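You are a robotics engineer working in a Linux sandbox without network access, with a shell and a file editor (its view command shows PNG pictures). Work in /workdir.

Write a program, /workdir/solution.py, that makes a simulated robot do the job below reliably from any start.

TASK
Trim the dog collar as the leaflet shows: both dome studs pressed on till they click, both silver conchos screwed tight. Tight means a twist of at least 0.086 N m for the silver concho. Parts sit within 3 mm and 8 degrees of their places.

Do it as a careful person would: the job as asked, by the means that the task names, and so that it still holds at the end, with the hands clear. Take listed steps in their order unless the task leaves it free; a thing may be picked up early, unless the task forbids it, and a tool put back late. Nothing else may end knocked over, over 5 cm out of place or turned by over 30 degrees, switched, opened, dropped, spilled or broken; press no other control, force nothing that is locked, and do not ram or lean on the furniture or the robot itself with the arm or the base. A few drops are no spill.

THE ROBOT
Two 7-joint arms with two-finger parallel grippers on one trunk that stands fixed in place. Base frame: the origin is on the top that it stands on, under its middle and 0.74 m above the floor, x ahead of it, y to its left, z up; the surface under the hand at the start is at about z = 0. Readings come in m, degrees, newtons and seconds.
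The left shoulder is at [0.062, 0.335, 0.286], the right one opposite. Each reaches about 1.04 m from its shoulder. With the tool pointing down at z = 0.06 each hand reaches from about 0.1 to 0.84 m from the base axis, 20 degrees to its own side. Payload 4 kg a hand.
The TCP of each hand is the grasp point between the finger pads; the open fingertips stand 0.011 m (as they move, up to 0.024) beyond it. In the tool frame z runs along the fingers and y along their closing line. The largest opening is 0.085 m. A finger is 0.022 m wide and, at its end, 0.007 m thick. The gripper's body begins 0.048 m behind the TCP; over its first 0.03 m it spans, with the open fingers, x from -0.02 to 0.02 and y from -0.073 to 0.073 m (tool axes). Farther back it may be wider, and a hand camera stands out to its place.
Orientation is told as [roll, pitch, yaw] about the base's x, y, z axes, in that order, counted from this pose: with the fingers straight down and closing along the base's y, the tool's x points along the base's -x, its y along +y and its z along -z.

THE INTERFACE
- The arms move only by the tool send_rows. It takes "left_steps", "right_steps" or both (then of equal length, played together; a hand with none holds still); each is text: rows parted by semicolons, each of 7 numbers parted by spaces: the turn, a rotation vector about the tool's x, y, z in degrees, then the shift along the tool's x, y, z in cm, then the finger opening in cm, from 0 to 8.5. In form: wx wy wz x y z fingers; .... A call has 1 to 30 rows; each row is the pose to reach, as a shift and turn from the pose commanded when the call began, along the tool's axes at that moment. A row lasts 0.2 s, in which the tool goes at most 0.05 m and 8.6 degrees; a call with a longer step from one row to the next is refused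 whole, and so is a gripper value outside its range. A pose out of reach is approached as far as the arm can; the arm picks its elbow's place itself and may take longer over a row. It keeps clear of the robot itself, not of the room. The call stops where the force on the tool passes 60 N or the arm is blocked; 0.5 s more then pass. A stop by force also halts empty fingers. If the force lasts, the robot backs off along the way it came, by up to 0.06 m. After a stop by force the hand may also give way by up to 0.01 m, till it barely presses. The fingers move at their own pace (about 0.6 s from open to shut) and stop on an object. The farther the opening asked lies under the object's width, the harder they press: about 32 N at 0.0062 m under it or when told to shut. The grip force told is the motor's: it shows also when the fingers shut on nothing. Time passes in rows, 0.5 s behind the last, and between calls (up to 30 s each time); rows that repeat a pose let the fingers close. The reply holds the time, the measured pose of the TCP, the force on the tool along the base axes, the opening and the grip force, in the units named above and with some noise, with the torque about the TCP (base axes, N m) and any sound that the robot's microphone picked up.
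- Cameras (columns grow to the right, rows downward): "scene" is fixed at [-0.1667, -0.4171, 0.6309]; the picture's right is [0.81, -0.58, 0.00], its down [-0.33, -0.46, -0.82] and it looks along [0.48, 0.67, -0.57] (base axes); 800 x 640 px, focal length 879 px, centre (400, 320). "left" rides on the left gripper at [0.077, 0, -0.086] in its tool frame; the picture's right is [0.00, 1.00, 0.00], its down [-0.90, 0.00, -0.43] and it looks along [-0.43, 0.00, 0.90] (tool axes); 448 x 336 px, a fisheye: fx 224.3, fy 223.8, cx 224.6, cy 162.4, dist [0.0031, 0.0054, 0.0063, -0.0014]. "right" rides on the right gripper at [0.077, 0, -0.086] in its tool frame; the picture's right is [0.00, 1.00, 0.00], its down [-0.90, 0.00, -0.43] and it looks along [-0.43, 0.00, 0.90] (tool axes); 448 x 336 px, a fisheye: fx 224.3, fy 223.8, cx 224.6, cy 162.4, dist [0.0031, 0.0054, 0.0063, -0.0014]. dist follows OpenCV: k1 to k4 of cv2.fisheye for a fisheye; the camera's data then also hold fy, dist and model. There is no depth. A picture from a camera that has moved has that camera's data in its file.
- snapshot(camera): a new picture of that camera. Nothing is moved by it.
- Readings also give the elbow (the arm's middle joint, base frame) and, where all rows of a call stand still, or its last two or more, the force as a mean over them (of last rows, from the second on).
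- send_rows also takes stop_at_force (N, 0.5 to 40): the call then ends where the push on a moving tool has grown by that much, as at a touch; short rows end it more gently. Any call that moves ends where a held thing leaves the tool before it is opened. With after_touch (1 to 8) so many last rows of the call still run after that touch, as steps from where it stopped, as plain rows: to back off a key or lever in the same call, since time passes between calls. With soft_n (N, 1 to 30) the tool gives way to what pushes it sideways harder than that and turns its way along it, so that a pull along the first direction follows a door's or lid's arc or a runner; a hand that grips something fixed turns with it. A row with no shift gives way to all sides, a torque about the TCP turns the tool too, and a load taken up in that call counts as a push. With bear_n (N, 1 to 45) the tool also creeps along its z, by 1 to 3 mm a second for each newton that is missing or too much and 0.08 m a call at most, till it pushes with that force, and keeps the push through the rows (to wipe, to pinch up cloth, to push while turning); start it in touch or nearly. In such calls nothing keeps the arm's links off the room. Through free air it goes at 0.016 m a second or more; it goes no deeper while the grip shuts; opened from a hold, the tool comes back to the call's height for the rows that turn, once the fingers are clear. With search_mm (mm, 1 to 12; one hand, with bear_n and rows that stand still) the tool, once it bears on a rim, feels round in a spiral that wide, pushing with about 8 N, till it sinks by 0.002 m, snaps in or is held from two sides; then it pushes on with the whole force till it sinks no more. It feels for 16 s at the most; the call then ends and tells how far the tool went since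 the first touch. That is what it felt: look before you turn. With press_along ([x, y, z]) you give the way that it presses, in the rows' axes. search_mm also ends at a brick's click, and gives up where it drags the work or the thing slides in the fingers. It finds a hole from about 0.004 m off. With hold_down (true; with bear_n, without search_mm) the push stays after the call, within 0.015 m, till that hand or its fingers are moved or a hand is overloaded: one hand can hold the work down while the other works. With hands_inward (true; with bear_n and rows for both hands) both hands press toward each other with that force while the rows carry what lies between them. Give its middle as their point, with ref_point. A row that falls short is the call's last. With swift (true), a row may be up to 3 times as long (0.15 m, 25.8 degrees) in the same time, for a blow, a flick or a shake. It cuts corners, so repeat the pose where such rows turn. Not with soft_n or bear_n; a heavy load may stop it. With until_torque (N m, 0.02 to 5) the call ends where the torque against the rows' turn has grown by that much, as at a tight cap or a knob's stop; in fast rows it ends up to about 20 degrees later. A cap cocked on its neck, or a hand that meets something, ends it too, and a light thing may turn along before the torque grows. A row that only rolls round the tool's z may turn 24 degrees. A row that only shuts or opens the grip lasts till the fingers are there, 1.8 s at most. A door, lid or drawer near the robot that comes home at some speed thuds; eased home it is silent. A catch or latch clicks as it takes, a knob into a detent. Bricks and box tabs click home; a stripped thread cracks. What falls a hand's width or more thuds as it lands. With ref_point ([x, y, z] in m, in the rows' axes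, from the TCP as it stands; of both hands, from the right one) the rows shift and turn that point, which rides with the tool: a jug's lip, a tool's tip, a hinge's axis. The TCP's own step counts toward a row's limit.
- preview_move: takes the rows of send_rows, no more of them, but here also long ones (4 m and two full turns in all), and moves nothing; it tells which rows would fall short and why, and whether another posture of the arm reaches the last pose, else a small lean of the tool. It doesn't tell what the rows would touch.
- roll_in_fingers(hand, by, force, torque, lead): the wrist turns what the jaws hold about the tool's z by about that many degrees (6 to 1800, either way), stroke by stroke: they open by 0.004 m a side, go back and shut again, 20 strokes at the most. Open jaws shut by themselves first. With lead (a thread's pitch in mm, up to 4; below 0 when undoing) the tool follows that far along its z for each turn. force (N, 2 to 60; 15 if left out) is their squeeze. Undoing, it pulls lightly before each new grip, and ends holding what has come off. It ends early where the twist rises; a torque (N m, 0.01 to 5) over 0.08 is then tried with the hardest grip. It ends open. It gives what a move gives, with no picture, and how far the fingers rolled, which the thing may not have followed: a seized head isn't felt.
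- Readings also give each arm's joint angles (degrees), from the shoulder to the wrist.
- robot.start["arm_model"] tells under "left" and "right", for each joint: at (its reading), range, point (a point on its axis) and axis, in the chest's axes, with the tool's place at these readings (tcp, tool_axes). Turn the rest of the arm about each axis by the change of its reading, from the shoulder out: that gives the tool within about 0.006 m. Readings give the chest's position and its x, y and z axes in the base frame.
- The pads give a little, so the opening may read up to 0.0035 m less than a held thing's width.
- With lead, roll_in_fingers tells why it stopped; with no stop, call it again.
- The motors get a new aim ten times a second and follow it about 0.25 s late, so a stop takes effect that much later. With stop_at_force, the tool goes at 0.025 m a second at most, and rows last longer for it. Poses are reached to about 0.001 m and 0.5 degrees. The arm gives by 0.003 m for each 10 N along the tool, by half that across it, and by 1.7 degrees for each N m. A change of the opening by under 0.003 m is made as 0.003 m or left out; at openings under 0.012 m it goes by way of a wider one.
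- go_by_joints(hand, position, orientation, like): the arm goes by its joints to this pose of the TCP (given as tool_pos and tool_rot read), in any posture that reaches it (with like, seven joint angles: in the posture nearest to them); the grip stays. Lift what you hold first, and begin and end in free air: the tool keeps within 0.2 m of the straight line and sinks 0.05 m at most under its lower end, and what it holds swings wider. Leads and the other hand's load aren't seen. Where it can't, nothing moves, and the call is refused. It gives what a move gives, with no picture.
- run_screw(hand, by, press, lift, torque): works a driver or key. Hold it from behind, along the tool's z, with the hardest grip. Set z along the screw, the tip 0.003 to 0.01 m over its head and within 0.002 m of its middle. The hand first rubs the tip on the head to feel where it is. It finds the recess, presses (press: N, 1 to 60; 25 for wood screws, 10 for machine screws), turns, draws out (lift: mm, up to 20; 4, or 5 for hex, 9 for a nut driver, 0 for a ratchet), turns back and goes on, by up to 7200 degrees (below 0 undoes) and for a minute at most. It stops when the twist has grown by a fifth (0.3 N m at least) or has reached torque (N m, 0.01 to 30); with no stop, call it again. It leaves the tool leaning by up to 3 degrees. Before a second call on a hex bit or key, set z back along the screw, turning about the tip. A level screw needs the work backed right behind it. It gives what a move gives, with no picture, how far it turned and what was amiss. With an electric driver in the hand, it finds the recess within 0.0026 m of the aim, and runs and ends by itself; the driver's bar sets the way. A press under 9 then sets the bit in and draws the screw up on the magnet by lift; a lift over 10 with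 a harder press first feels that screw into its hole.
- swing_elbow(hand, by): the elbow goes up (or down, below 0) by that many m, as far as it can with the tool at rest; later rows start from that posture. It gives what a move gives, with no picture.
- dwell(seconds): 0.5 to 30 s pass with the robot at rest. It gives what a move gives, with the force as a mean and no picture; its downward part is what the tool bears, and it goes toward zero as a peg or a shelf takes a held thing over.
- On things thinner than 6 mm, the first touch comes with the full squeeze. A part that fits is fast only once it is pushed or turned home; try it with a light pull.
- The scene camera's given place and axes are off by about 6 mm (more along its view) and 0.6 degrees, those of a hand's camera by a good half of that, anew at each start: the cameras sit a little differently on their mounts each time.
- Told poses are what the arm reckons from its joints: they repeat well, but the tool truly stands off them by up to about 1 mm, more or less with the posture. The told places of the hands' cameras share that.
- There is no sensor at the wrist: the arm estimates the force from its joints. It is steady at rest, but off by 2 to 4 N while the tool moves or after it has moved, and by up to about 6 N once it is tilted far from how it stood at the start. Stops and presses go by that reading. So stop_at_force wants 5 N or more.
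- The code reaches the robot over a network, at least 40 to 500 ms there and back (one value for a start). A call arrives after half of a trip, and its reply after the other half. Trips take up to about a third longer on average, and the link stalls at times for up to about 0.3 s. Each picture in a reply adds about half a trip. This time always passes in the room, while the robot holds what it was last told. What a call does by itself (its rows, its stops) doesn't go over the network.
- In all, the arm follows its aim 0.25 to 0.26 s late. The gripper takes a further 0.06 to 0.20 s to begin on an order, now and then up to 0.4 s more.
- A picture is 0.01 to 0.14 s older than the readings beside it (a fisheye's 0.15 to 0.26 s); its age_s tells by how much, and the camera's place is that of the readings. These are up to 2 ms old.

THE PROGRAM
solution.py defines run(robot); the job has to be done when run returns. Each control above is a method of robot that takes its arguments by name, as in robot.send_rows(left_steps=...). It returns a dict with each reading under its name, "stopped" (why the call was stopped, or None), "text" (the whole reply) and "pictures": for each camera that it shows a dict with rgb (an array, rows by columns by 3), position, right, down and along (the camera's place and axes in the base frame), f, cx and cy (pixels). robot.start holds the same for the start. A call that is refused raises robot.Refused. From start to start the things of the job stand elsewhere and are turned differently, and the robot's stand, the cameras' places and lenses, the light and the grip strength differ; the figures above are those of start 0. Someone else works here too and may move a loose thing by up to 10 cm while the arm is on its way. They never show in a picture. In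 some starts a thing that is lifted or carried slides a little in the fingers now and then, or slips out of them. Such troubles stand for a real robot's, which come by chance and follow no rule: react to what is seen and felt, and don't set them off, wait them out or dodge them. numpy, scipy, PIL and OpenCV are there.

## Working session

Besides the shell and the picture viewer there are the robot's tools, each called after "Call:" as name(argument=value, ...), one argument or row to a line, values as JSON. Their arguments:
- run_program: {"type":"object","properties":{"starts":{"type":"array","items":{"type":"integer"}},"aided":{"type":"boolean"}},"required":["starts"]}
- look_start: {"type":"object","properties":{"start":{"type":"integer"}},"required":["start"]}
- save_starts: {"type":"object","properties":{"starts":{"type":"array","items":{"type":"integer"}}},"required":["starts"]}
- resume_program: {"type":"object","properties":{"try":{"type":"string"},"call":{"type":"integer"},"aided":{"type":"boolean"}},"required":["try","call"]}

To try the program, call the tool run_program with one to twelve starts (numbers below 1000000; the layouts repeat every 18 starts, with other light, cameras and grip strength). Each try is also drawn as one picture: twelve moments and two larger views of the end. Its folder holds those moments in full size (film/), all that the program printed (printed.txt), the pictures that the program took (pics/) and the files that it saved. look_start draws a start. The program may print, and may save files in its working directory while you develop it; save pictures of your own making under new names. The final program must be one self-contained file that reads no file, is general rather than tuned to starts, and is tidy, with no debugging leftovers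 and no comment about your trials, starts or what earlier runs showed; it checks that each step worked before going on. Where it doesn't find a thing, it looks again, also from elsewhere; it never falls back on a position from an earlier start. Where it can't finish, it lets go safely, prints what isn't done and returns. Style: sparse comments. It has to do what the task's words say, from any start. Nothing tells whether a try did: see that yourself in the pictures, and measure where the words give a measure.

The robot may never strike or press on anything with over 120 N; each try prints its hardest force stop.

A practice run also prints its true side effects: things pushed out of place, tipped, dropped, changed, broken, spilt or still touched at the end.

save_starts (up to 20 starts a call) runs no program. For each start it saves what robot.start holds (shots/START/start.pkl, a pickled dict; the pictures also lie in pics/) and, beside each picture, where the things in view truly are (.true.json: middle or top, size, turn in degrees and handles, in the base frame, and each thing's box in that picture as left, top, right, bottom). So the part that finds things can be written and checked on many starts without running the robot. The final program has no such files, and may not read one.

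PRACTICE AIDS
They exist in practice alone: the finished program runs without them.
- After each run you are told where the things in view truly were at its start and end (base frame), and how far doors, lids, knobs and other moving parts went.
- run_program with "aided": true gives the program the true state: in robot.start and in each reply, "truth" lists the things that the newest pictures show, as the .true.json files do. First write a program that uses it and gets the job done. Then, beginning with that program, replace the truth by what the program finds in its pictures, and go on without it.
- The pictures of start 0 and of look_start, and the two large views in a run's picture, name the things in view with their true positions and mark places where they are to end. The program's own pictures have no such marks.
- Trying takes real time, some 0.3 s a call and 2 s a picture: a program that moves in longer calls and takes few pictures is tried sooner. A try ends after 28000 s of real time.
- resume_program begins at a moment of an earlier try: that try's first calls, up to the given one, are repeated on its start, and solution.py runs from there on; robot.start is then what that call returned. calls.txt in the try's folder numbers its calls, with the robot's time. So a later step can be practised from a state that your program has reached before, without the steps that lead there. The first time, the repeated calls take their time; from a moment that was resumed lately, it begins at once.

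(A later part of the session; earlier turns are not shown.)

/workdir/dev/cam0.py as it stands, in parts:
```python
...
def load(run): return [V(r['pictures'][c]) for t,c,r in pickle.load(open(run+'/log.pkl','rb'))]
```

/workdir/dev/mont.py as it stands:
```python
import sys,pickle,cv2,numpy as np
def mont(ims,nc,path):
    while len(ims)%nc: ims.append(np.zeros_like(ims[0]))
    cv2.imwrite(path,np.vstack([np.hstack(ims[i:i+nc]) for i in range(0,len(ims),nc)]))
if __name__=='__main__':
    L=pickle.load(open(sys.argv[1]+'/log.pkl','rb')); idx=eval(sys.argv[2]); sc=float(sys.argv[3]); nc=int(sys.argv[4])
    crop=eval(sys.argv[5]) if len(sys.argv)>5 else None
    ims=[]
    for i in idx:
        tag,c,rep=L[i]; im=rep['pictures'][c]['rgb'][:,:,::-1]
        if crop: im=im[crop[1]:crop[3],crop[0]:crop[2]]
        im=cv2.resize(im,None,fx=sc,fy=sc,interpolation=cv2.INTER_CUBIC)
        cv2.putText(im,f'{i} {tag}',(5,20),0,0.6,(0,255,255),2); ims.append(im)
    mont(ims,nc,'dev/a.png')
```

```bash
cd /workdir; mkdir -p src; cat > src/a_motion.py <<'E'
"""Trim the dog collar: brass plate, two dome studs, two rosettes, two conchos."""
import cv2
import numpy as np
from scipy.optimize import least_squares
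from scipy.spatial.transform import Rotation

MM = 1e-3
UP = np.array([0.0, 0.0, 1.0])
CAMERA_IN_TOOL = np.array([0.077, 0.0, -0.086])
WRIST = 0.31


class Trouble(Exception):
    """A step did not work."""


def heading(deg):
    return np.array([np.cos(np.radians(deg)), np.sin(np.radians(deg)), 0.0])


def wrap(deg):
    return (deg + 180.0) % 360.0 - 180.0


def at(xy, z):
    return np.array([xy[0], xy[1], z], float)


def tool_axes(yaw, lean=0.0, roll=0.0):
    """A positive lean points the fingers toward the camera's side."""
    turn = Rotation.from_euler("xyz", [roll, lean, yaw], degrees=True)
    return turn.as_matrix() * [-1.0, 1.0, -1.0]


def finger_reach(width):
    """How far the fingertips stand beyond the TCP at this opening."""
    return 0.011 + 0.05715 * (np.sqrt(1 - (width / 0.1143 - 0.094) ** 2) - 0.759)


class Arm:
    """One arm; keeps an estimate of the pose last commanded."""

    def __init__(self, robot, side):
        self.robot, self.side = robot, side
        start = robot.start
        model = start["arm_model"][side]
        chest = np.array(start["chest axes"]).T
        self.shoulder = chest @ model["point"][1] + start["chest position"]
        self.sense = -np.sign(np.dot(model["axis"][6], model["tool_axes"][2]))
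        self.mount = np.zeros(6)
        self.heard = []
        self.read(start)
        self.aim, self.aim_axes = self.pos, self.axes
        self.opening = min(self.width, 0.085)

    def read(self, reply):
        get = lambda key: reply[f"{self.side}_{key}"]
        roll, self.lean, self.yaw = get("tool_rot")
        self.pos, self.axes = np.array(get("tool_pos")), tool_axes(self.yaw, self.lean, roll)
        self.force, self.torque = np.array(get("force")), np.array(get("torque"))
        self.width, self.grip = get("gripper_width"), get("grip_force")
        self.joints = np.array(get("joint angles"))
        self.stopped = reply["stopped"]
        self.heard += [line for line in reply["text"].split("\n") if line.startswith("heard")]

    def azimuth(self, point):
        d = np.asarray(point)[:2] - self.shoulder[:2]
        return np.degrees(np.arctan2(d[1], d[0]))

    def wrist_turn(self, pos, yaw, lean=0.0):
        """The wrist's turn from the middle of its range, with the elbow up."""
        return wrap(180.0 + yaw - self.azimuth(pos - WRIST * tool_axes(yaw, lean)[:, 2]))

    def play(self, poses, **options):
        """Send (position, axes, opening) poses as one call."""
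        rows = []
        for pos, axes, opening in poses:
            turn = Rotation.from_matrix(self.aim_axes.T @ axes).as_rotvec(degrees=True)
            shift = self.aim_axes.T @ (pos - self.aim) * 100
            rows.append(" ".join(f"{v:.4f}" for v in (*turn, *shift, opening * 100)))
        self.read(self.robot.send_rows(**{self.side + "_steps": "; ".join(rows)}, **options))
        self.aim, self.aim_axes, self.opening = poses[-1]
        if self.stopped:
            self.aim, self.aim_axes = self.pos, self.axes

    def trust_reading(self, gain):
        """In free air the arm stands where it was told to, but for some scatter."""
        turn = Rotation.from_matrix(self.axes @ self.aim_axes.T).as_rotvec()
        if np.linalg.norm(self.pos - self.aim) > 3 * MM or np.linalg.norm(turn) > 0.03:
            gain = 1.0
        self.aim = self.aim + gain * (self.pos - self.aim)
        self.aim_axes = Rotation.from_rotvec(gain * turn).as_matrix() @ self.aim_axes

    def go(self, pos, yaw=None, lean=None, opening=None, step=0.03, gain=0.5):
        """Straight move through free air, turning the way round that the wrist allows."""
        pos = np.asarray(pos, float)
        lean0, yaw0 = Rotation.from_matrix(self.aim_axes * [-1, 1, -1]).as_euler("xyz", True)[1:]
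        yaw, lean = yaw0 if yaw is None else yaw, lean0 if lean is None else lean
        opening = self.opening if opening is None else opening
        swing = self.wrist_turn(pos, yaw, lean) - self.sense * self.joints[6]
        turn = swing + wrap(yaw - yaw0 - swing)
        origin = self.aim
        count = int(max(np.linalg.norm(pos - origin) / step, np.hypot(turn, lean - lean0) / 7.5)) + 1
        path = [(origin + f * (pos - origin), tool_axes(yaw0 + f * turn, lean0 + f * (lean - lean0)), opening)
                for f in np.arange(1, count + 1) / count]
        path.append(path[-1])
        for part in np.array_split(np.arange(len(path)), (len(path) + 21) // 22):
            self.play([path[i] for i in part])
            if self.stopped:
                break
        self.trust_reading(gain)
        if self.stopped or np.linalg.norm(self.pos - pos) > 6 * MM:
            raise Trouble(f"the {self.side} arm fell short ({self.stopped or 'out of reach'})")

    def settle(self, pos, yaw, lean=0.0, within=0.25 * MM, tries=4):
        for _ in range(tries):
            if np.linalg.norm(self.pos - pos) < within:
                return
            self.go(pos, yaw, lean)

    def fingers(self, opening):
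        self.play([(self.aim, self.aim_axes, opening)] * 2)

    def look(self):
        picture = self.robot.snapshot(camera=self.side)["pictures"][self.side]
        return View(picture, self)

    def park(self):
        side = np.sign(self.shoulder[1])
        self.go(self.pos + 0.12 * UP, self.yaw - 60 * self.sense * np.sign(self.joints[6]), step=0.04)
        self.go([0.47, side * 0.36, 0.66], 180.0, 30.0, step=0.04)


class View:
    """A picture of a hand's fisheye camera."""

    def __init__(self, picture, arm):
        self.rgb = np.asarray(picture["rgb"])
        self.told_place = np.array(picture["position"], float)
        u, _, vt = np.linalg.svd(np.array([picture[k] for k in ("right", "down", "along")], float).T)
        self.told_axes = u @ vt
        self.focal = np.array([picture["f"], picture["fy"]])
        self.centre = np.array([picture["cx"], picture["cy"]])
        self.dist = np.array(picture["dist"])
        self.tool_pos, self.tool_axes, self.width = arm.pos, arm.axes, arm.width
        self.correct(arm.mount)

    def correct(self, mount, lift=0.0):
        self.place = self.told_place + self.told_axes @ mount[:3] + lift * UP
        self.axes = self.told_axes @ Rotation.from_rotvec(mount[3:]).as_matrix()

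    def project(self, points):
        q = (np.asarray(points) - self.place) @ self.axes
        r = np.hypot(q[..., 0], q[..., 1]) + 1e-12
        t = np.arctan2(r, q[..., 2])
        bent = t * np.polyval([*self.dist[::-1], 1.0], t * t)
        return q[..., :2] * (bent / r)[..., None] * self.focal + self.centre
E
cat > src/dbg.py <<'E'

# ---- development logging ----
import pickle as _pk, time as _time
LOG=[]; CALLS=[]; TRUTH={}
class Spy:
    def __init__(s,r): s.r=r; s.start=r.start; s.Refused=r.Refused; s.n=0; s.tag=''; s.truth=r.start.get('truth'); s.t=0
    def __getattr__(s,name):
        f=getattr(s.r,name)
        def g(**kw):
            rep=f(**kw); s.n+=1
            if 'truth' in rep: s.truth=rep['truth']
            if rep.get('time_s'): s.t=rep['time_s']
            CALLS.append((s.n,name,s.tag,kw,{k:v for k,v in rep.items() if k!='pictures'}))
            return rep
        return g
_look=Arm.look
def _l(self):
    pic=self.robot.snapshot(camera=self.side)["pictures"][self.side]
    LOG.append(dict(tag=self.robot.tag,n=self.robot.n,pic=pic,pos=self.pos,axes=self.axes,width=self.width,mount=self.mount.copy(),truth=self.robot.truth,side=self.side))
    return View(pic,self)
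Arm.look=_l
def dump():
    _pk.dump(LOG,open('views.pkl','wb')); _pk.dump(CALLS,open('calls.pkl','wb'))
E
cat > src/t_collect.py <<'E'
def run(robot):
    robot=Spy(robot)
    try: collect(robot)
    except Exception as e:
        import traceback; traceback.print_exc()
    dump()
def collect(robot):
    L=Arm(robot,'left'); A=Arm(robot,'right')
    print(L.sense,A.sense)
    L.park(); print('left',L.pos,L.joints)
    robot.tag='left'; L.look()
    robot.tag='survey'; A.go([.27,.14,.22],-5); A.look()
    T=robot.truth
    def get(n): return [t for t in T if n in t['name']]
    c=get('dog collar')[0]; u=heading(c['yaw']); o=np.array(c['centre'])+.0035*u
    def reach(p,yaw,z):
        for lean in range(0,35,2):
            R=tool_axes(yaw,lean); q=at(p,0)-at(R@CAMERA_IN_TOOL,0)+z*UP
            if np.linalg.norm(q-WRIST*R[:,2]-A.shoulder)<.705: return q,lean
    near=o-(u if u[1]>0 else -u)*max(0,np.linalg.norm(o[:2]-A.shoulder[:2])-.58)
    robot.tag='cal'
    for yaw,z in((-10,.12),(-50,.07),(-90,.13),(-140,.07),(-185,.10),(-230,.08)):
        A.go(at(near,z)+.02*heading(yaw),yaw,0,.06); A.look()
    ty=c['yaw'] if c['yaw']<0 else c['yaw']-180
    robot.tag='post'
    for s in(-.076,0,.076):
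        q,lean=reach(o+s*u,ty,.06); A.go(q,ty,lean,.03); A.look()
    A.go(A.pos+.03*UP)
    parts=sorted([t for t in T if t['name'].split()[-1] in('plate','rosette','concho','stud')],key=lambda t:-t['centre'][1])
    by=get('peg board')[0]['yaw']
    for t in parts:
        robot.tag=t['name'].split()[-1]
        q,lean=reach(t['centre'],by,.065); A.go(q,by,lean,.045); A.look()
        print(robot.tag,lean,A.joints,np.round((A.pos-q)*1e3,1))
    robot.tag='fine'
    for k in range(6):
        A.go(q,by,0); print(np.round((A.pos-q)*1e3,1),round(A.yaw-by,1),A.lean,end=' | ')
    print()
    for k in range(8):
        q=q-UP*.001; A.go(q,by,0); print(np.round((A.pos-q)*1e3,1),end=' | ')
E
cat src/a_motion.py src/dbg.py src/t_collect.py > solution.py; python3 -c "import solution"
```

```text
(no output)
```

Call:
run_program(
  starts=[0,1,8],
  aided=true,
)

```text
start 0: the program ran to its end; ended at 5 s after 2 calls; force stops 0; side effects: none; picture: runs/012_start0/film.png
truly, at the start (base frame, m): dog collar middle [0.193, 0.177, 0.006], turned 99.0 degrees; brass plate middle [0.385, 0.069, 0.018], turned -91.0 degrees; leather rosette middle [0.388, 0.264, 0.019], turned -91.0 degrees; leather rosette middle [0.383, -0.064, 0.019], turned -91.0 degrees; silver concho middle [0.387, 0.199, 0.022], turned 89.0 degrees; dome stud middle [0.386, 0.146, 0.022], turned 89.0 degrees; silver concho middle [0.382, -0.126, 0.022], turned 89.0 degrees; dome stud middle [0.383, -0.008, 0.022], turned 89.0 degrees; peg board middle [0.385, 0.071, 0.01], turned -91.0 degrees; collar leaflet middle [0.571, 0.16, 0.133], turned -90.0 degrees; leather ring middle [0.33, -0.24, 0.006], turned -90.0 degrees; leather ring middle [0.26, -0.24, 0.006],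 turned -90.0 degrees; maul head middle [0.42, -0.295, 0.031], turned -90.0 degrees; leather ring middle [0.33, -0.31, 0.006], turned -90.0 degrees; leather ring middle [0.26, -0.31, 0.006], turned -90.0 degrees
truly, at the end (base frame, m): dog collar middle [0.193, 0.177, 0.006], turned 99.0 degrees; brass plate middle [0.385, 0.069, 0.018], turned -91.0 degrees; leather rosette middle [0.388, 0.264, 0.019], turned -91.0 degrees; leather rosette middle [0.383, -0.064, 0.019], turned -91.0 degrees; silver concho middle [0.387, 0.199, 0.022], turned 89.0 degrees; dome stud middle [0.386, 0.146, 0.022], turned 89.0 degrees; silver concho middle [0.382, -0.126, 0.022], turned 89.0 degrees; dome stud middle [0.383, -0.008, 0.022], turned 89.0 degrees; peg board middle [0.385, 0.071, 0.01], turned -91.0 degrees; collar leaflet middle [0.571, 0.16, 0.133], turned -90.0 degrees; leather ring middle [0.33, -0.24, 0.006], turned -90.0 degrees; leather ring middle [0.26, -0.24, 0.006], turned -90.0 degrees; maul head middle [0.42, -0.295, 0.031], turned -90.0 degrees; leather ring middle [0.33, -0.31, 0.006], turned -90.0 degrees; leather ring middle [0.26, -0.31, 0.006], turned -90.0 degrees
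-1.0 1.0
Traceback (most recent call last):
  File "solution.py", line 183, in run
    try: collect(robot)
         ~~~~~~~^^^^^^^
  File "solution.py", line 190, in collect
    L.park(); print('left',L.pos,L.joints)
    ~~~~~~^^
  File "solution.py", line 131, in park
    self.go([0.47, side * 0.36, 0.66], 180.0, 30.0, step=0.04)
    ~~~~~~~^^^^^^^^^^^^^^^^^^^^^^^^^^^^^^^^^^^^^^^^^^^^^^^^^^^
  File "solution.py", line 113, in go
    raise Trouble(f"the {self.side} arm fell short ({self.stopped or 'out of reach'})")
<run_path>.Trouble: the left arm fell short (stopped in row 11 (left hand): the arm was blocked; the commanded pose is now the measured one)

start 1: the program ran to its end; ended at 38 s after 22 calls; force stops 0; side effects: none; picture: runs/012_start1/film.png
truly, at the start (base frame, m): dog collar middle [0.18, 0.339, 0.006], turned 90.0 degrees; brass plate middle [0.257, 0.29, 0.018], turned -90.0 degrees; leather rosette middle [0.257, 0.485, 0.019], turned -90.0 degrees; leather rosette middle [0.256, 0.157, 0.019], turned -90.0 degrees; silver concho middle [0.257, 0.42, 0.022], turned 90.0 degrees; dome stud middle [0.257, 0.367, 0.022], turned 90.0 degrees; silver concho middle [0.256, 0.095, 0.022], turned 90.0 degrees; dome stud middle [0.256, 0.213, 0.022], turned 90.0 degrees; maul head middle [0.27, -0.095, 0.031], turned -90.0 degrees; collar leaflet middle [0.421, 0.263, 0.133], turned -84.0 degrees; leather ring middle [0.18, -0.04, 0.006], turned -90.0 degrees; maul leaflet middle [0.469, -0.25, 0.133], turned -90.0 degrees; leather ring middle [0.18, -0.11, 0.006], turned -90.0 degrees; leather ring middle [0.11, -0.04, 0.006], turned -90.0 degrees; peg board middle [0.257, 0.293, 0.01], turned -90.0 degrees; leather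 ring middle [0.11, -0.11, 0.006], turned -90.0 degrees
truly, at the end (base frame, m): dog collar middle [0.18, 0.339, 0.006], turned 90.0 degrees; brass plate middle [0.257, 0.29, 0.018], turned -90.0 degrees; leather rosette middle [0.257, 0.485, 0.019], turned -90.0 degrees; leather rosette middle [0.256, 0.157, 0.019], turned -90.0 degrees; silver concho middle [0.257, 0.42, 0.022], turned 90.0 degrees; dome stud middle [0.257, 0.367, 0.022], turned 90.0 degrees; silver concho middle [0.256, 0.095, 0.022], turned 90.0 degrees; peg board middle [0.257, 0.293, 0.01], turned -90.0 degrees; collar leaflet middle [0.421, 0.263, 0.133], turned -84.0 degrees; maul head middle [0.27, -0.095, 0.031], turned -90.0 degrees
-1.0 1.0
left [0.4708 0.3611 0.6602] [ 14.2   4.9  26.9  40.1  -8.3 106.    7.5]
Traceback (most recent call last):
  File "solution.py", line 183, in run
    try: collect(robot)
         ~~~~~~~^^^^^^^
  File "solution.py", line 207, in collect
    q,lean=reach(o+s*u,ty,.06); A.go(q,ty,lean,.03); A.look()
                                ~~~~^^^^^^^^^^^^^^^
  File "solution.py", line 113, in go
    raise Trouble(f"the {self.side} arm fell short ({self.stopped or 'out of reach'})")
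<run_path>.Trouble: the right arm fell short (out of reach)

start 8: the program ran to its end; ended at 78 s after 53 calls; force stops 0; side effects: none; picture: runs/012_start8/film.png
truly, at the start (base frame, m): dog collar middle [0.22, 0.062, 0.006], turned 124.0 degrees; brass plate middle [0.405, 0.077, 0.018], turned -90.0 degrees; leather rosette middle [0.405, 0.272, 0.019], turned -90.0 degrees; leather rosette middle [0.405, -0.056, 0.019], turned -90.0 degrees; silver concho middle [0.405, 0.207, 0.022], turned 90.0 degrees; dome stud middle [0.405, 0.154, 0.022], turned 90.0 degrees; silver concho middle [0.405, -0.118, 0.022], turned 90.0 degrees; dome stud middle [0.405, 0.0, 0.022], turned 90.0 degrees; collar leaflet middle [0.562, 0.159, 0.133], turned -89.0 degrees; peg board middle [0.405, 0.08, 0.01], turned -90.0 degrees; maul head middle [0.42, -0.295, 0.031], turned -90.0 degrees; leather ring middle [0.33, -0.24, 0.006], turned -90.0 degrees; leather ring middle [0.26, -0.24, 0.006], turned -90.0 degrees; leather ring middle [0.33, -0.31, 0.006], turned -90.0 degrees; leather ring middle [0.26, -0.31, 0.006], turned -90.0 degrees
truly, at the end (base frame, m): dog collar middle [0.22, 0.062, 0.006], turned 124.0 degrees; brass plate middle [0.405, 0.077, 0.018], turned -90.0 degrees; leather rosette middle [0.405, 0.272, 0.019], turned -90.0 degrees; leather rosette middle [0.405, -0.056, 0.019], turned -90.0 degrees; silver concho middle [0.405, 0.207, 0.022], turned 90.0 degrees; dome stud middle [0.405, 0.154, 0.022], turned 90.0 degrees; silver concho middle [0.405, -0.118, 0.022], turned 90.0 degrees; dome stud middle [0.405, 0.0, 0.022], turned 90.0 degrees; leather ring middle [0.33, -0.24, 0.006], turned -90.0 degrees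; maul head middle [0.42, -0.295, 0.031], turned -90.0 degrees; leather ring middle [0.33, -0.31, 0.006], turned -90.0 degrees; leather ring middle [0.26, -0.24, 0.006], turned -90.0 degrees; leather ring middle [0.26, -0.31, 0.006], turned -90.0 degrees; peg board middle [0.405, 0.08, 0.01], turned -90.0 degrees; maul leaflet middle [0.619, -0.45, 0.133], turned -90.0 degrees; collar leaflet middle [0.562, 0.159, 0.133], turned -89.0 degrees
-1.0 1.0
left [0.471  0.3591 0.6594] [-147.4   -9.3 -114.9   38.8  -23.9  108.2   16.9]
rosette 0 [56.1 56.2 -1.1 61.4  1.2 62.4 32.7] [0.2 0.  0.1]
concho 0 [52.1 49.5 -1.9 76.6  1.9 53.8 35.6] [-0.5 -0.4 -0.2]
stud 0 [48.5 45.  -1.3 86.6  0.8 48.2 40.2] [ 0.2 -0.4  0.4]
plate 0 [41.9 39.7 -2.2 98.8  1.7 41.5 45.1] [-0.3 -0.6  0. ]
stud 0 [ 34.4  35.4  -2.7 108.7   3.2  36.   50.7] [0.  0.3 0.2]
rosette 0 [ 26.6  33.1  -4.  114.4   3.8  32.7  56.9] [ 0.1  0.1 -0.4]
concho 0 [ 17.5  30.9  -5.  119.5   4.9  29.9  64. ] [-0.7  0.4  0.2]
[-0.2 -0.4  0.4] 0.0 0.1 | [ 0.  -0.1  0.2] 0.0 -0.3 | [0.5 0.1 0. ] 0.0 0.1 | [0.3 0.2 0. ] 0.0 0.1 | [0.3 0.2 0. ] 0.0 0.1 | [0.2 0.3 0. ] 0.0 -0.3 | 
[-0.3 -0.5 -0.1] | [0.7 0.4 0. ] | [-0.6 -0.6  0.1] | [0.1 0.3 0. ] | [-0.1 -0.3 -0.3] | [-0.3 -0.1 -0.1] | [-0.2 -0.1 -0.3] | [0.5 0.5 0.4] |
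```

```bash
cd /workdir; python3 - <<'E'
import pickle
for r in ('012_start0','012_start1','012_start8'):
    C=pickle.load(open(f'runs/{r}/calls.pkl','rb'))
    print(r)
    for n,name,tag,kw,rep in C[:3]:
        if name=='send_rows': print(n,name,rep['left_tool_pos'],rep['left_tool_rot'],rep['left_joint angles'],rep['left_elbow'],rep['left_force'],rep['stopped'])
C=pickle.load(open(f'runs/012_start1/calls.pkl','rb'))
for n,name,tag,kw,rep in C[-8:]:
    if name=='send_rows': print(n,tag,rep['right_tool_pos'],rep['right_tool_rot'],rep['right_joint angles'],rep['right_force'],[l for l in rep['text'].split('\n') if not l.startswith(('left','right','chest','time'))])
E
```

```text
012_start0
1 send_rows [0.2448, 0.2848, 0.3802] [0.2, 0.3, 60.1] [4.1, -17.0, -5.6, 106.5, -1.9, 90.6, 110.4] [-0.0631, 0.3441, 0.688] [1.5, 0.0, -1.9] None
2 send_rows [0.3692, 0.3239, 0.5362] [0.1, 16.9, 126.1] [-9.3, -3.3, 5.0, 69.6, -16.1, 106.6, 62.6] [0.036, 0.3322, 0.7061] [-1.3, 1.5, -1.3] stopped in row 11 (left hand): the arm was blocked; the commanded pose is now the measured one
012_start1
1 send_rows [0.4066, 0.4774, 0.4375] [0.2, -0.1, -60.1] [11.8, 9.8, 44.7, 74.1, -7.1, 98.6, -88.6] [0.1359, 0.3208, 0.7001] [-0.2, 0.7, -0.5] None
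2 send_rows [0.4708, 0.3611, 0.6602] [-0.1, 29.8, -179.8] [14.2, 4.9, 26.9, 40.1, -8.3, 106.0, 7.5] [0.0989, 0.3259, 0.7049] [1.2, -0.2, 0.2] None
012_start8
1 send_rows [0.4187, 0.3473, 0.3608] [0.2, -0.2, -60.0] [-125.2, -23.3, -92.0, 88.6, -23.5, 90.3, -87.3] [0.149, 0.182, 0.67] [-0.1, 0.1, -0.1] None
2 send_rows [0.471, 0.3591, 0.6594] [-0.4, 30.0, 179.7] [-147.4, -9.3, -114.9, 38.8, -23.9, 108.2, 16.9] [0.1141, 0.2781, 0.7] [1.9, 1.8, 1.6] None
16 cal [0.167, 0.2526, 0.0801] [0.0, 0.1, 129.8] [101.7, 56.9, 47.3, 72.3, -41.5, 68.0, -102.9] [0.0, 1.6, 1.0] []
18 post [0.1805, 0.1893, 0.0596] [0.2, 0.1, -89.9] [84.2, 45.6, 12.3, 87.3, -11.6, 48.2, 22.3] [-1.8, 2.0, 0.7] []
20 post [0.1796, 0.2652, 0.0592] [-0.3, 0.1, -90.0] [84.9, 54.0, 13.6, 68.3, -13.2, 59.1, 20.1] [0.6, 0.3, 0.2] []
22 post [0.1799, 0.2989, 0.0592] [-0.3, 0.0, -90.0] [84.6, 58.5, 13.5, 58.2, -13.0, 64.7, 18.3] [-2.1, 0.3, 0.6] []
```

View /workdir/runs/012_start1/film.png

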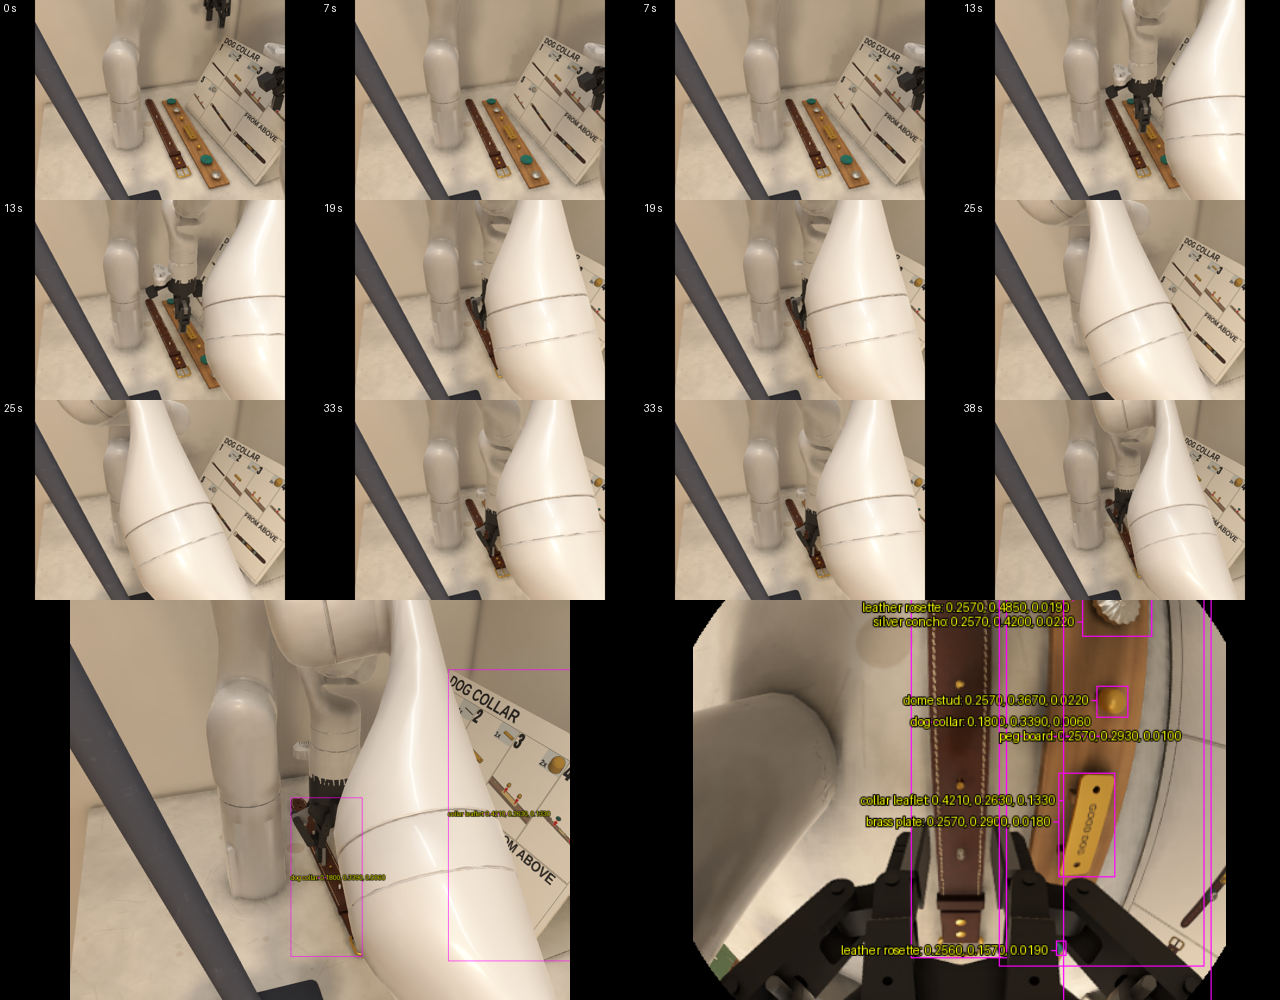

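```bash
cd /workdir; python3 - <<'E'
s=open('src/a_motion.py').read()
i=s.index('    def park(self):'); j=s.index('class View:')
s=s[:i]+'''    def park(self):
        """Fold the arm away, high above the bench."""
        self.go(self.pos + 0.12 * UP, self.yaw - 60 * self.sense * np.sign(self.joints[6]), step=0.04)
        place = [0.52, float(self.shoulder[1]), 0.72]
        self.read(self.robot.go_by_joints(hand=self.side, position=place, orientation=[0, 60, 180]))
        self.aim, self.aim_axes = self.pos, self.axes


'''+s[j:]
open('src/a_motion.py','w').write(s)
E
cat > src/t_x.py <<'E'
def run(robot):
    robot=Spy(robot)
    try: collect(robot)
    except Exception as e:
        import traceback; traceback.print_exc()
    dump()
def prev(A,p,yaw,lean=0):
    R=tool_axes(yaw,lean); w=Rotation.from_matrix(A.aim_axes.T@R).as_rotvec(degrees=True); d=A.aim_axes.T@(np.array(p)-A.aim)*100
    r=A.robot.preview_move(right_steps=' '.join(f'{v:.3f}' for v in(*w,*d,3)))
    return r['text']
def collect(robot):
    L=Arm(robot,'left'); A=Arm(robot,'right')
    L.park(); print('left',L.pos,L.joints,L.stopped)
    A.go([.2,.15,.06],-90,0,.03)
    print(prev(A,[.18,.34,.04],-90)); print(prev(A,[.2,.2,.04],-90))
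    for x,y in((.17,.26),(.18,.26),(.18,.28),(.19,.28),(.19,.33),(.2,.3),(.2,.35),(.21,.33)):
        print(x,y,round(np.hypot(x-.06,y-.33),3),[ (yaw,int('short' in (t:=prev(A,[x,y,.035],yaw)) and 'no row' not in t.lower() and 'none' not in t.lower())) for yaw in(-30,-60,-90,-120,-150,-180,-210)])
    for q in (np.array([.2,.15,.05]),np.array([.28,-.03,.05])):
        A.go(q+.02*UP,-90,0,gain=.7); A.go(q+.01*UP,-90,0,gain=.7); R=A.aim_axes; c=A.aim-.01*UP
        for k in range(9):
            if k in(3,5,7): c=c-(A.pos-q)
            A.play([(c+.008*UP,R,.03)]*2+[(c+UP*z,R,.03) for z in(.006,.004,.002,0,0)])
            print(np.round((A.pos-q)*1e3,1),round(A.yaw+90,1),A.lean,end=' | ')
        print()
        for k in range(1,6):
            A.play([(c-k*.001*UP,R,.03)]*2); print(np.round((A.pos-q)*1e3,1),end=' | ')
        print()
E
cat src/a_motion.py src/dbg.py src/t_x.py > solution.py; python3 -c "import solution"
```

```text
(no output)
```

Call:
run_program(
  starts=[0],
  aided=true,
)

```text
start 0: the program ran to its end; ended at 71 s after 93 calls; force stops 0; side effects: none; picture: runs/013_start0/film.png
truly, at the start (base frame, m): dog collar middle [0.193, 0.177, 0.006], turned 99.0 degrees; brass plate middle [0.385, 0.069, 0.018], turned -91.0 degrees; leather rosette middle [0.388, 0.264, 0.019], turned -91.0 degrees; leather rosette middle [0.383, -0.064, 0.019], turned -91.0 degrees; silver concho middle [0.387, 0.199, 0.022], turned 89.0 degrees; dome stud middle [0.386, 0.146, 0.022], turned 89.0 degrees; silver concho middle [0.382, -0.126, 0.022], turned 89.0 degrees; dome stud middle [0.383, -0.008, 0.022], turned 89.0 degrees; peg board middle [0.385, 0.071, 0.01], turned -91.0 degrees; collar leaflet middle [0.571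, 0.16, 0.133], turned -90.0 degrees; leather ring middle [0.33, -0.24, 0.006], turned -90.0 degrees; leather ring middle [0.26, -0.24, 0.006], turned -90.0 degrees; maul head middle [0.42, -0.295, 0.031], turned -90.0 degrees; leather ring middle [0.33, -0.31, 0.006], turned -90.0 degrees; leather ring middle [0.26, -0.31, 0.006], turned -90.0 degrees
truly, at the end (base frame, m): dog collar middle [0.193, 0.177, 0.006], turned 99.0 degrees; brass plate middle [0.385, 0.069, 0.018], turned -91.0 degrees; leather rosette middle [0.388, 0.264, 0.019], turned -91.0 degrees; leather rosette middle [0.383, -0.064, 0.019], turned -91.0 degrees; silver concho middle [0.387, 0.199, 0.022], turned 89.0 degrees; dome stud middle [0.386, 0.146, 0.022], turned 89.0 degrees; silver concho middle [0.382, -0.126, 0.022], turned 89.0 degrees; dome stud middle [0.383, -0.008, 0.022], turned 89.0 degrees; peg board middle [0.385, 0.071, 0.01], turned -91.0 degrees; leather ring middle [0.26, -0.24, 0.006], turned -90.0 degrees; leather ring middle [0.33, -0.24, 0.006], turned -90.0 degrees; leather ring middle [0.26, -0.31, 0.006], turned -90.0 degrees; leather ring middle [0.33, -0.31, 0.006], turned -90.0 degrees; maul head middle [0.42, -0.295, 0.031], turned -90.0 degrees; collar leaflet middle [0.571, 0.16, 0.133], turned -90.0 degrees
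left [0.52   0.3354 0.72  ] [-19.6  -9.5 -12.   65.5  -8.3  64.    6.1] None
right hand would fall short: row 1 (row 1: the arm would meet the robot's body; short by 0.032 m and 0.0 degrees; no clear posture reaches the last pose from here; it does with the tool turned by [11.0, 11.0, 0.0] degrees about the base axes)
every row is in reach
0.17 0.26 0.13 [(-30, 1), (-60, 1), (-90, 0), (-120, 0), (-150, 0), (-180, 0), (-210, 0)]
0.18 0.26 0.139 [(-30, 1), (-60, 0), (-90, 0), (-120, 0), (-150, 0), (-180, 0), (-210, 0)]
0.18 0.28 0.13 [(-30, 1), (-60, 1), (-90, 0), (-120, 0), (-150, 0), (-180, 0), (-210, 0)]
0.19 0.28 0.139 [(-30, 1), (-60, 0), (-90, 0), (-120, 0), (-150, 0), (-180, 0), (-210, 0)]
0.19 0.33 0.13 [(-30, 1), (-60, 0), (-90, 0), (-120, 0), (-150, 0), (-180, 0), (-210, 0)]
0.2 0.3 0.143 [(-30, 1), (-60, 0), (-90, 0), (-120, 0), (-150, 0), (-180, 0), (-210, 0)]
0.2 0.35 0.141 [(-30, 0), (-60, 0), (-90, 0), (-120, 0), (-150, 0), (-180, 0), (-210, 0)]
0.21 0.33 0.15 [(-30, 0), (-60, 0), (-90, 0), (-120, 0), (-150, 0), (-180, 0), (-210, 0)]
[ 0.2 -0.4  0.1] 0.0 0.2 | [ 0.4 -0.1 -0.1] 0.0 0.2 | [ 0.1 -0.4  0. ] 0.0 0.2 | [ 0.   0.  -0.4] 0.0 0.2 | [0.2 0.2 0.1] 0.0 0.2 | [ 0.  -0.2 -0.1] 0.0 0.2 | [-0.2 -0.2 -0.8] 0.0 0.2 | [0.3 0.  1.2] 0.0 0.2 | [0.3 0.  1.1] 0.0 0.2 | 
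[ 0.3  0.  -0.2] | [ 0.2  0.  -1.1] | [ 0.2 -0.1 -2.2] | [ 0.2 -0.2 -3.5] | [ 0.2 -0.1 -4.3] | 
[-0.1  0.4  0. ] 0.0 -0.2 | [0.6 0.1 0.1] 0.0 -0.2 | [0.2 0.1 0.3] 0.0 -0.2 | [0.1 0.2 0.2] 0.0 -0.2 | [-0.1  0.4  0.4] 0.0 -0.2 | [ 0.1 -0.7 -0.8] 0.0 -0.2 | [-0.1 -0.8 -0.7] 0.0 -0.2 | [0.5 0.5 0.7] 0.0 -0.2 | [0.5 0.6 0.3] 0.0 -0.2 | 
[ 0.6  0.5 -0.9] | [ 0.5  0.5 -1.8] | [ 0.6  0.4 -3. ] | [ 0.5  0.1 -3.9] | [ 0.5  0.3 -5. ] |
```

```bash
cd /workdir; python3 - <<'E'
s=open('src/t_collect.py').read()
s=s[:s.index("    robot.tag='fine'")]
s=s.replace("    print(L.sense,A.sense)\n","").replace("    robot.tag='left'; L.look()\n","")
s=s.replace("near=o-(u if u[1]>0 else -u)*max(0,np.linalg.norm(o[:2]-A.shoulder[:2])-.58)","near=o-(u if u[1]>0 else -u)*max(0,np.linalg.norm(o[:2]-A.shoulder[:2])-.52)")
s=s.replace("((-10,.12),(-50,.07),(-90,.13),(-140,.07),(-185,.10),(-230,.08))","((-10,.12),(-50,.07),(-90,.13),(-140,.07),(-185,.10),(-220,.08))")
s=s.replace("q,lean=reach(o+s*u,ty,.06); A.go(q,ty,lean,.03); A.look()","q,lean=reach(o+s*u,ty,.06)\n        if np.linalg.norm(q[:2]-[.06,.33])>.135: A.go(q,ty,lean,.03); A.look()")
s=s.replace("A.go(A.pos+.03*UP)","A.go(A.pos+[.03,-.05,.02])")
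s=s.replace("        print(robot.tag,lean,A.joints,np.round((A.pos-q)*1e3,1))\n","        if lean: print(robot.tag,lean,A.joints,np.round((A.pos-q)*1e3,1))\n")
open('src/t_collect.py','w').write(s)
E
cat src/a_motion.py src/dbg.py src/t_collect.py > solution.py; python3 -c "import solution"
```

```text
(no output)
```

Call:
run_program(
  starts=[1,2,7,16],
  aided=true,
)

```text
start 1: the program ran to its end; ended at 55 s after 35 calls; force stops 0; side effects: none; picture: runs/014_start1/film.png
truly, at the start (base frame, m): dog collar middle [0.18, 0.339, 0.006], turned 90.0 degrees; brass plate middle [0.257, 0.29, 0.018], turned -90.0 degrees; leather rosette middle [0.257, 0.485, 0.019], turned -90.0 degrees; leather rosette middle [0.256, 0.157, 0.019], turned -90.0 degrees; silver concho middle [0.257, 0.42, 0.022], turned 90.0 degrees; dome stud middle [0.257, 0.367, 0.022], turned 90.0 degrees; silver concho middle [0.256, 0.095, 0.022], turned 90.0 degrees; dome stud middle [0.256, 0.213, 0.022], turned 90.0 degrees; maul head middle [0.27, -0.095, 0.031], turned -90.0 degrees; collar leaflet middle [0.421, 0.263, 0.133], turned -84.0 degrees; leather ring middle [0.18, -0.04, 0.006], turned -90.0 degrees; maul leaflet middle [0.469, -0.25, 0.133], turned -90.0 degrees; leather ring middle [0.18, -0.11, 0.006], turned -90.0 degrees; leather ring middle [0.11, -0.04, 0.006], turned -90.0 degrees; peg board middle [0.257, 0.293, 0.01], turned -90.0 degrees; leather ring middle [0.11, -0.11, 0.006], turned -90.0 degrees
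truly, at the end (base frame, m): dog collar middle [0.18, 0.339, 0.006], turned 90.0 degrees; brass plate middle [0.257, 0.29, 0.018], turned -90.0 degrees; leather rosette middle [0.257, 0.485, 0.019], turned -90.0 degrees; leather rosette middle [0.256, 0.157, 0.019], turned -90.0 degrees; silver concho middle [0.257, 0.42, 0.022], turned 90.0 degrees; dome stud middle [0.257, 0.367, 0.022], turned 90.0 degrees; silver concho middle [0.256, 0.095, 0.022], turned 90.0 degrees; dome stud middle [0.256, 0.213, 0.022], turned 90.0 degrees; leather ring middle [0.18, -0.04, 0.006], turned -90.0 degrees; maul head middle [0.27, -0.095, 0.031], turned -90.0 degrees; leather ring middle [0.18, -0.11, 0.006], turned -90.0 degrees; leather ring middle [0.11, -0.04, 0.006], turned -90.0 degrees; leather ring middle [0.11, -0.11, 0.006], turned -90.0 degrees; peg board middle [0.257, 0.293, 0.01], turned -90.0 degrees; collar leaflet middle [0.421, 0.263, 0.133], turned -84.0 degrees; maul leaflet middle [0.469, -0.25, 0.133], turned -90.0 degrees
left [0.5205 0.3353 0.7207] [14.1 -9.7 10.6 65.5  4.7 64.4 -2.6]
rosette 20 [ 76.2  68.5  10.5  37.1 -18.2  56.4  23.6] [ 0.6 -0.3  0.1]
concho 2 [ 77.4  67.4  15.4  36.7 -15.5  75.3  22. ] [ 0.2 -0.3  0.2]

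start 2: the program ran to its end; ended at 51 s after 37 calls; force stops 0; side effects: none; picture: runs/014_start2/film.png
truly, at the start (base frame, m): dog collar middle [0.192, 0.2, 0.006], turned 92.0 degrees; brass plate middle [0.305, 0.078, 0.018], turned -90.0 degrees; leather rosette middle [0.305, 0.273, 0.019], turned -90.0 degrees; leather rosette middle [0.305, -0.055, 0.019], turned -90.0 degrees; silver concho middle [0.305, 0.208, 0.022], turned 90.0 degrees; dome stud middle [0.305, 0.155, 0.022], turned 90.0 degrees; silver concho middle [0.305, -0.117, 0.022], turned 90.0 degrees; dome stud middle [0.305, 0.001, 0.022], turned 90.0 degrees; collar leaflet middle [0.462, 0.093, 0.133], turned -92.0 degrees; peg board middle [0.305, 0.08, 0.01], turned -90.0 degrees; maul head middle [0.32, -0.295, 0.031], turned -90.0 degrees; leather ring middle [0.23, -0.24, 0.006], turned -90.0 degrees
truly, at the end (base frame, m): dog collar middle [0.192, 0.2, 0.006], turned 92.0 degrees; brass plate middle [0.305, 0.078, 0.018], turned -90.0 degrees; leather rosette middle [0.305, 0.273, 0.019], turned -90.0 degrees; leather rosette middle [0.305, -0.055, 0.019], turned -90.0 degrees; silver concho middle [0.305, 0.208, 0.022], turned 90.0 degrees; dome stud middle [0.305, 0.155, 0.022], turned 90.0 degrees; silver concho middle [0.305, -0.117, 0.022], turned 90.0 degrees; dome stud middle [0.305, 0.001, 0.022], turned 90.0 degrees; leather ring middle [0.23, -0.24, 0.006], turned -90.0 degrees; maul head middle [0.32, -0.295, 0.031], turned -90.0 degrees; leather ring middle [0.23, -0.31, 0.006], turned -90.0 degrees; leather ring middle [0.16, -0.24, 0.006], turned -90.0 degrees; leather ring middle [0.16, -0.31, 0.006], turned -90.0 degrees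; peg board middle [0.305, 0.08, 0.01], turned -90.0 degrees; collar leaflet middle [0.462, 0.093, 0.133], turned -92.0 degrees; maul leaflet middle [0.519, -0.45, 0.133], turned -90.0 degrees
left [0.5202 0.3294 0.7199] [11.  -9.8  7.5 66.   4.1 63.8 -2.5]

start 7: the program ran to its end; ended at 42 s after 37 calls; force stops 0; side effects: none; picture: runs/014_start7/film.png
truly, at the start (base frame, m): dog collar middle [0.238, 0.106, 0.006], turned 98.0 degrees; brass plate middle [0.347, 0.17, 0.018], turned -93.0 degrees; leather rosette middle [0.357, 0.365, 0.019], turned -93.0 degrees; leather rosette middle [0.341, 0.037, 0.019], turned -93.0 degrees; silver concho middle [0.353, 0.3, 0.022], turned 87.0 degrees; dome stud middle [0.351, 0.247, 0.022], turned 87.0 degrees; silver concho middle [0.338, -0.025, 0.022], turned 87.0 degrees; dome stud middle [0.343, 0.093, 0.022], turned 87.0 degrees; collar leaflet middle [0.594, -0.012, 0.133], turned -89.0 degrees; peg board middle [0.347, 0.172, 0.01], turned -93.0 degrees
truly, at the end (base frame, m): dog collar middle [0.238, 0.106, 0.006], turned 98.0 degrees; brass plate middle [0.347, 0.17, 0.018], turned -93.0 degrees; leather rosette middle [0.357, 0.365, 0.019], turned -93.0 degrees; leather rosette middle [0.341, 0.037, 0.019], turned -93.0 degrees; silver concho middle [0.353, 0.3, 0.022], turned 87.0 degrees; dome stud middle [0.351, 0.247, 0.022], turned 87.0 degrees; silver concho middle [0.338, -0.025, 0.022], turned 87.0 degrees; dome stud middle [0.343, 0.093, 0.022], turned 87.0 degrees; leather ring middle [0.33, -0.24, 0.006], turned -90.0 degrees; leather ring middle [0.26, -0.24, 0.006], turned -90.0 degrees; maul head middle [0.42, -0.295, 0.031], turned -90.0 degrees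; leather ring middle [0.33, -0.31, 0.006], turned -90.0 degrees; leather ring middle [0.26, -0.31, 0.006], turned -90.0 degrees; collar leaflet middle [0.594, -0.012, 0.133], turned -89.0 degrees; peg board middle [0.347, 0.172, 0.01], turned -93.0 degrees; core rod middle [0.42, -0.53, 0.1], turned -73.0 degrees
left [0.5199 0.3279 0.7199] [-12.9  -9.5  -8.7  65.8  -4.9  63.7   3.2]

start 16: the program ran to its end; ended at 48 s after 37 calls; force stops 0; side effects: none; picture: runs/014_start16/film.png
truly, at the start (base frame, m): dog collar middle [0.205, 0.396, 0.006], turned -82.0 degrees; brass plate middle [0.352, 0.265, 0.018], turned -87.0 degrees; leather rosette middle [0.34, 0.46, 0.019], turned -87.0 degrees; leather rosette middle [0.359, 0.133, 0.019], turned -87.0 degrees; silver concho middle [0.344, 0.395, 0.022], turned 93.0 degrees; dome stud middle [0.347, 0.342, 0.022], turned 93.0 degrees; silver concho middle [0.363, 0.071, 0.022], turned 93.0 degrees; dome stud middle [0.356, 0.188, 0.022], turned 93.0 degrees; collar leaflet middle [0.521, 0.204, 0.133], turned -88.0 degrees; maul head middle [0.32, -0.095, 0.031], turned -90.0 degrees; leather ring middle [0.23, -0.04, 0.006], turned -90.0 degrees; peg board middle [0.351, 0.268, 0.01], turned -87.0 degrees; leather ring middle [0.23, -0.11, 0.006], turned -90.0 degrees; leather ring middle [0.16, -0.04, 0.006], turned -90.0 degrees; leather ring middle [0.16, -0.11, 0.006], turned -90.0 degrees; maul leaflet middle [0.519, -0.25, 0.133], turned -90.0 degrees
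truly, at the end (base frame, m): dog collar middle [0.205, 0.396, 0.006], turned -82.0 degrees; brass plate middle [0.352, 0.265, 0.018], turned -87.0 degrees; leather rosette middle [0.34, 0.46, 0.019], turned -87.0 degrees; leather rosette middle [0.359, 0.133, 0.019], turned -87.0 degrees; silver concho middle [0.344, 0.395, 0.022], turned 93.0 degrees; dome stud middle [0.347, 0.342, 0.022], turned 93.0 degrees; silver concho middle [0.363, 0.071, 0.022], turned 93.0 degrees; dome stud middle [0.356, 0.188, 0.022], turned 93.0 degrees; maul head middle [0.32, -0.095, 0.031], turned -90.0 degrees; leather ring middle [0.23, -0.04, 0.006], turned -90.0 degrees; leather ring middle [0.23, -0.11, 0.006], turned -90.0 degrees; leather ring middle [0.16, -0.04, 0.006], turned -90.0 degrees; leather ring middle [0.16, -0.11, 0.006], turned -90.0 degrees; collar leaflet middle [0.521, 0.204, 0.133], turned -88.0 degrees; peg board middle [0.351, 0.268, 0.01], turned -87.0 degrees; maul leaflet middle [0.519, -0.25, 0.133], turned -90.0 degrees
left [0.5202 0.3351 0.7199] [10.5 -9.8  8.2 66.   3.2 63.9 -1.6]
rosette 22 [ 70.2  69.4  17.6  36.5 -31.   57.7  39.1] [ 0.7 -0.5  0.6]
concho 4 [ 71.7  68.3  24.2  36.1 -25.3  75.3  35.9] [-0.7  0.1  0.2]
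```

```bash
cd /workdir; cat > dev/vm.py <<'E'
import sys,pickle,cv2,numpy as np
sys.path.insert(0,'/workdir/dev')
from mont import mont
if __name__=='__main__':
    ims=[]
    sc=float(sys.argv[3]); nc=int(sys.argv[4]); crop=eval(sys.argv[5]) if len(sys.argv)>5 else None
    for r in sys.argv[1].split(','):
        L=pickle.load(open(f'/workdir/runs/{r}/views.pkl','rb'))
        sel=eval(sys.argv[2],{'L':L,'n':len(L)})
        for i in sel:
            im=L[i]['pic']['rgb'][:,:,::-1]
            if crop: im=im[crop[1]:crop[3],crop[0]:crop[2]]
            im=cv2.resize(im,None,fx=sc,fy=sc,interpolation=cv2.INTER_CUBIC if sc>=1 else cv2.INTER_AREA)
            cv2.putText(im,f"{i} {L[i]['tag']}",(3,14),0,0.45,(0,255,255),1); ims.append(im)
    mont(ims,nc,'/workdir/dev/a.png')
E
python3 dev/vm.py 014_start1,014_start2,014_start7,014_start16 "[0,3,-8,-7]" 0.85 4; cp dev/a.png dev/b.png;  python3 dev/vm.py 012_start8,014_start1,014_start2,014_start7,014_start16 "[-9,-7,-6,-5,-4,-3,-2,-1]" 2 8 "(174,5,274,135)"
```

```text
(no output)
```

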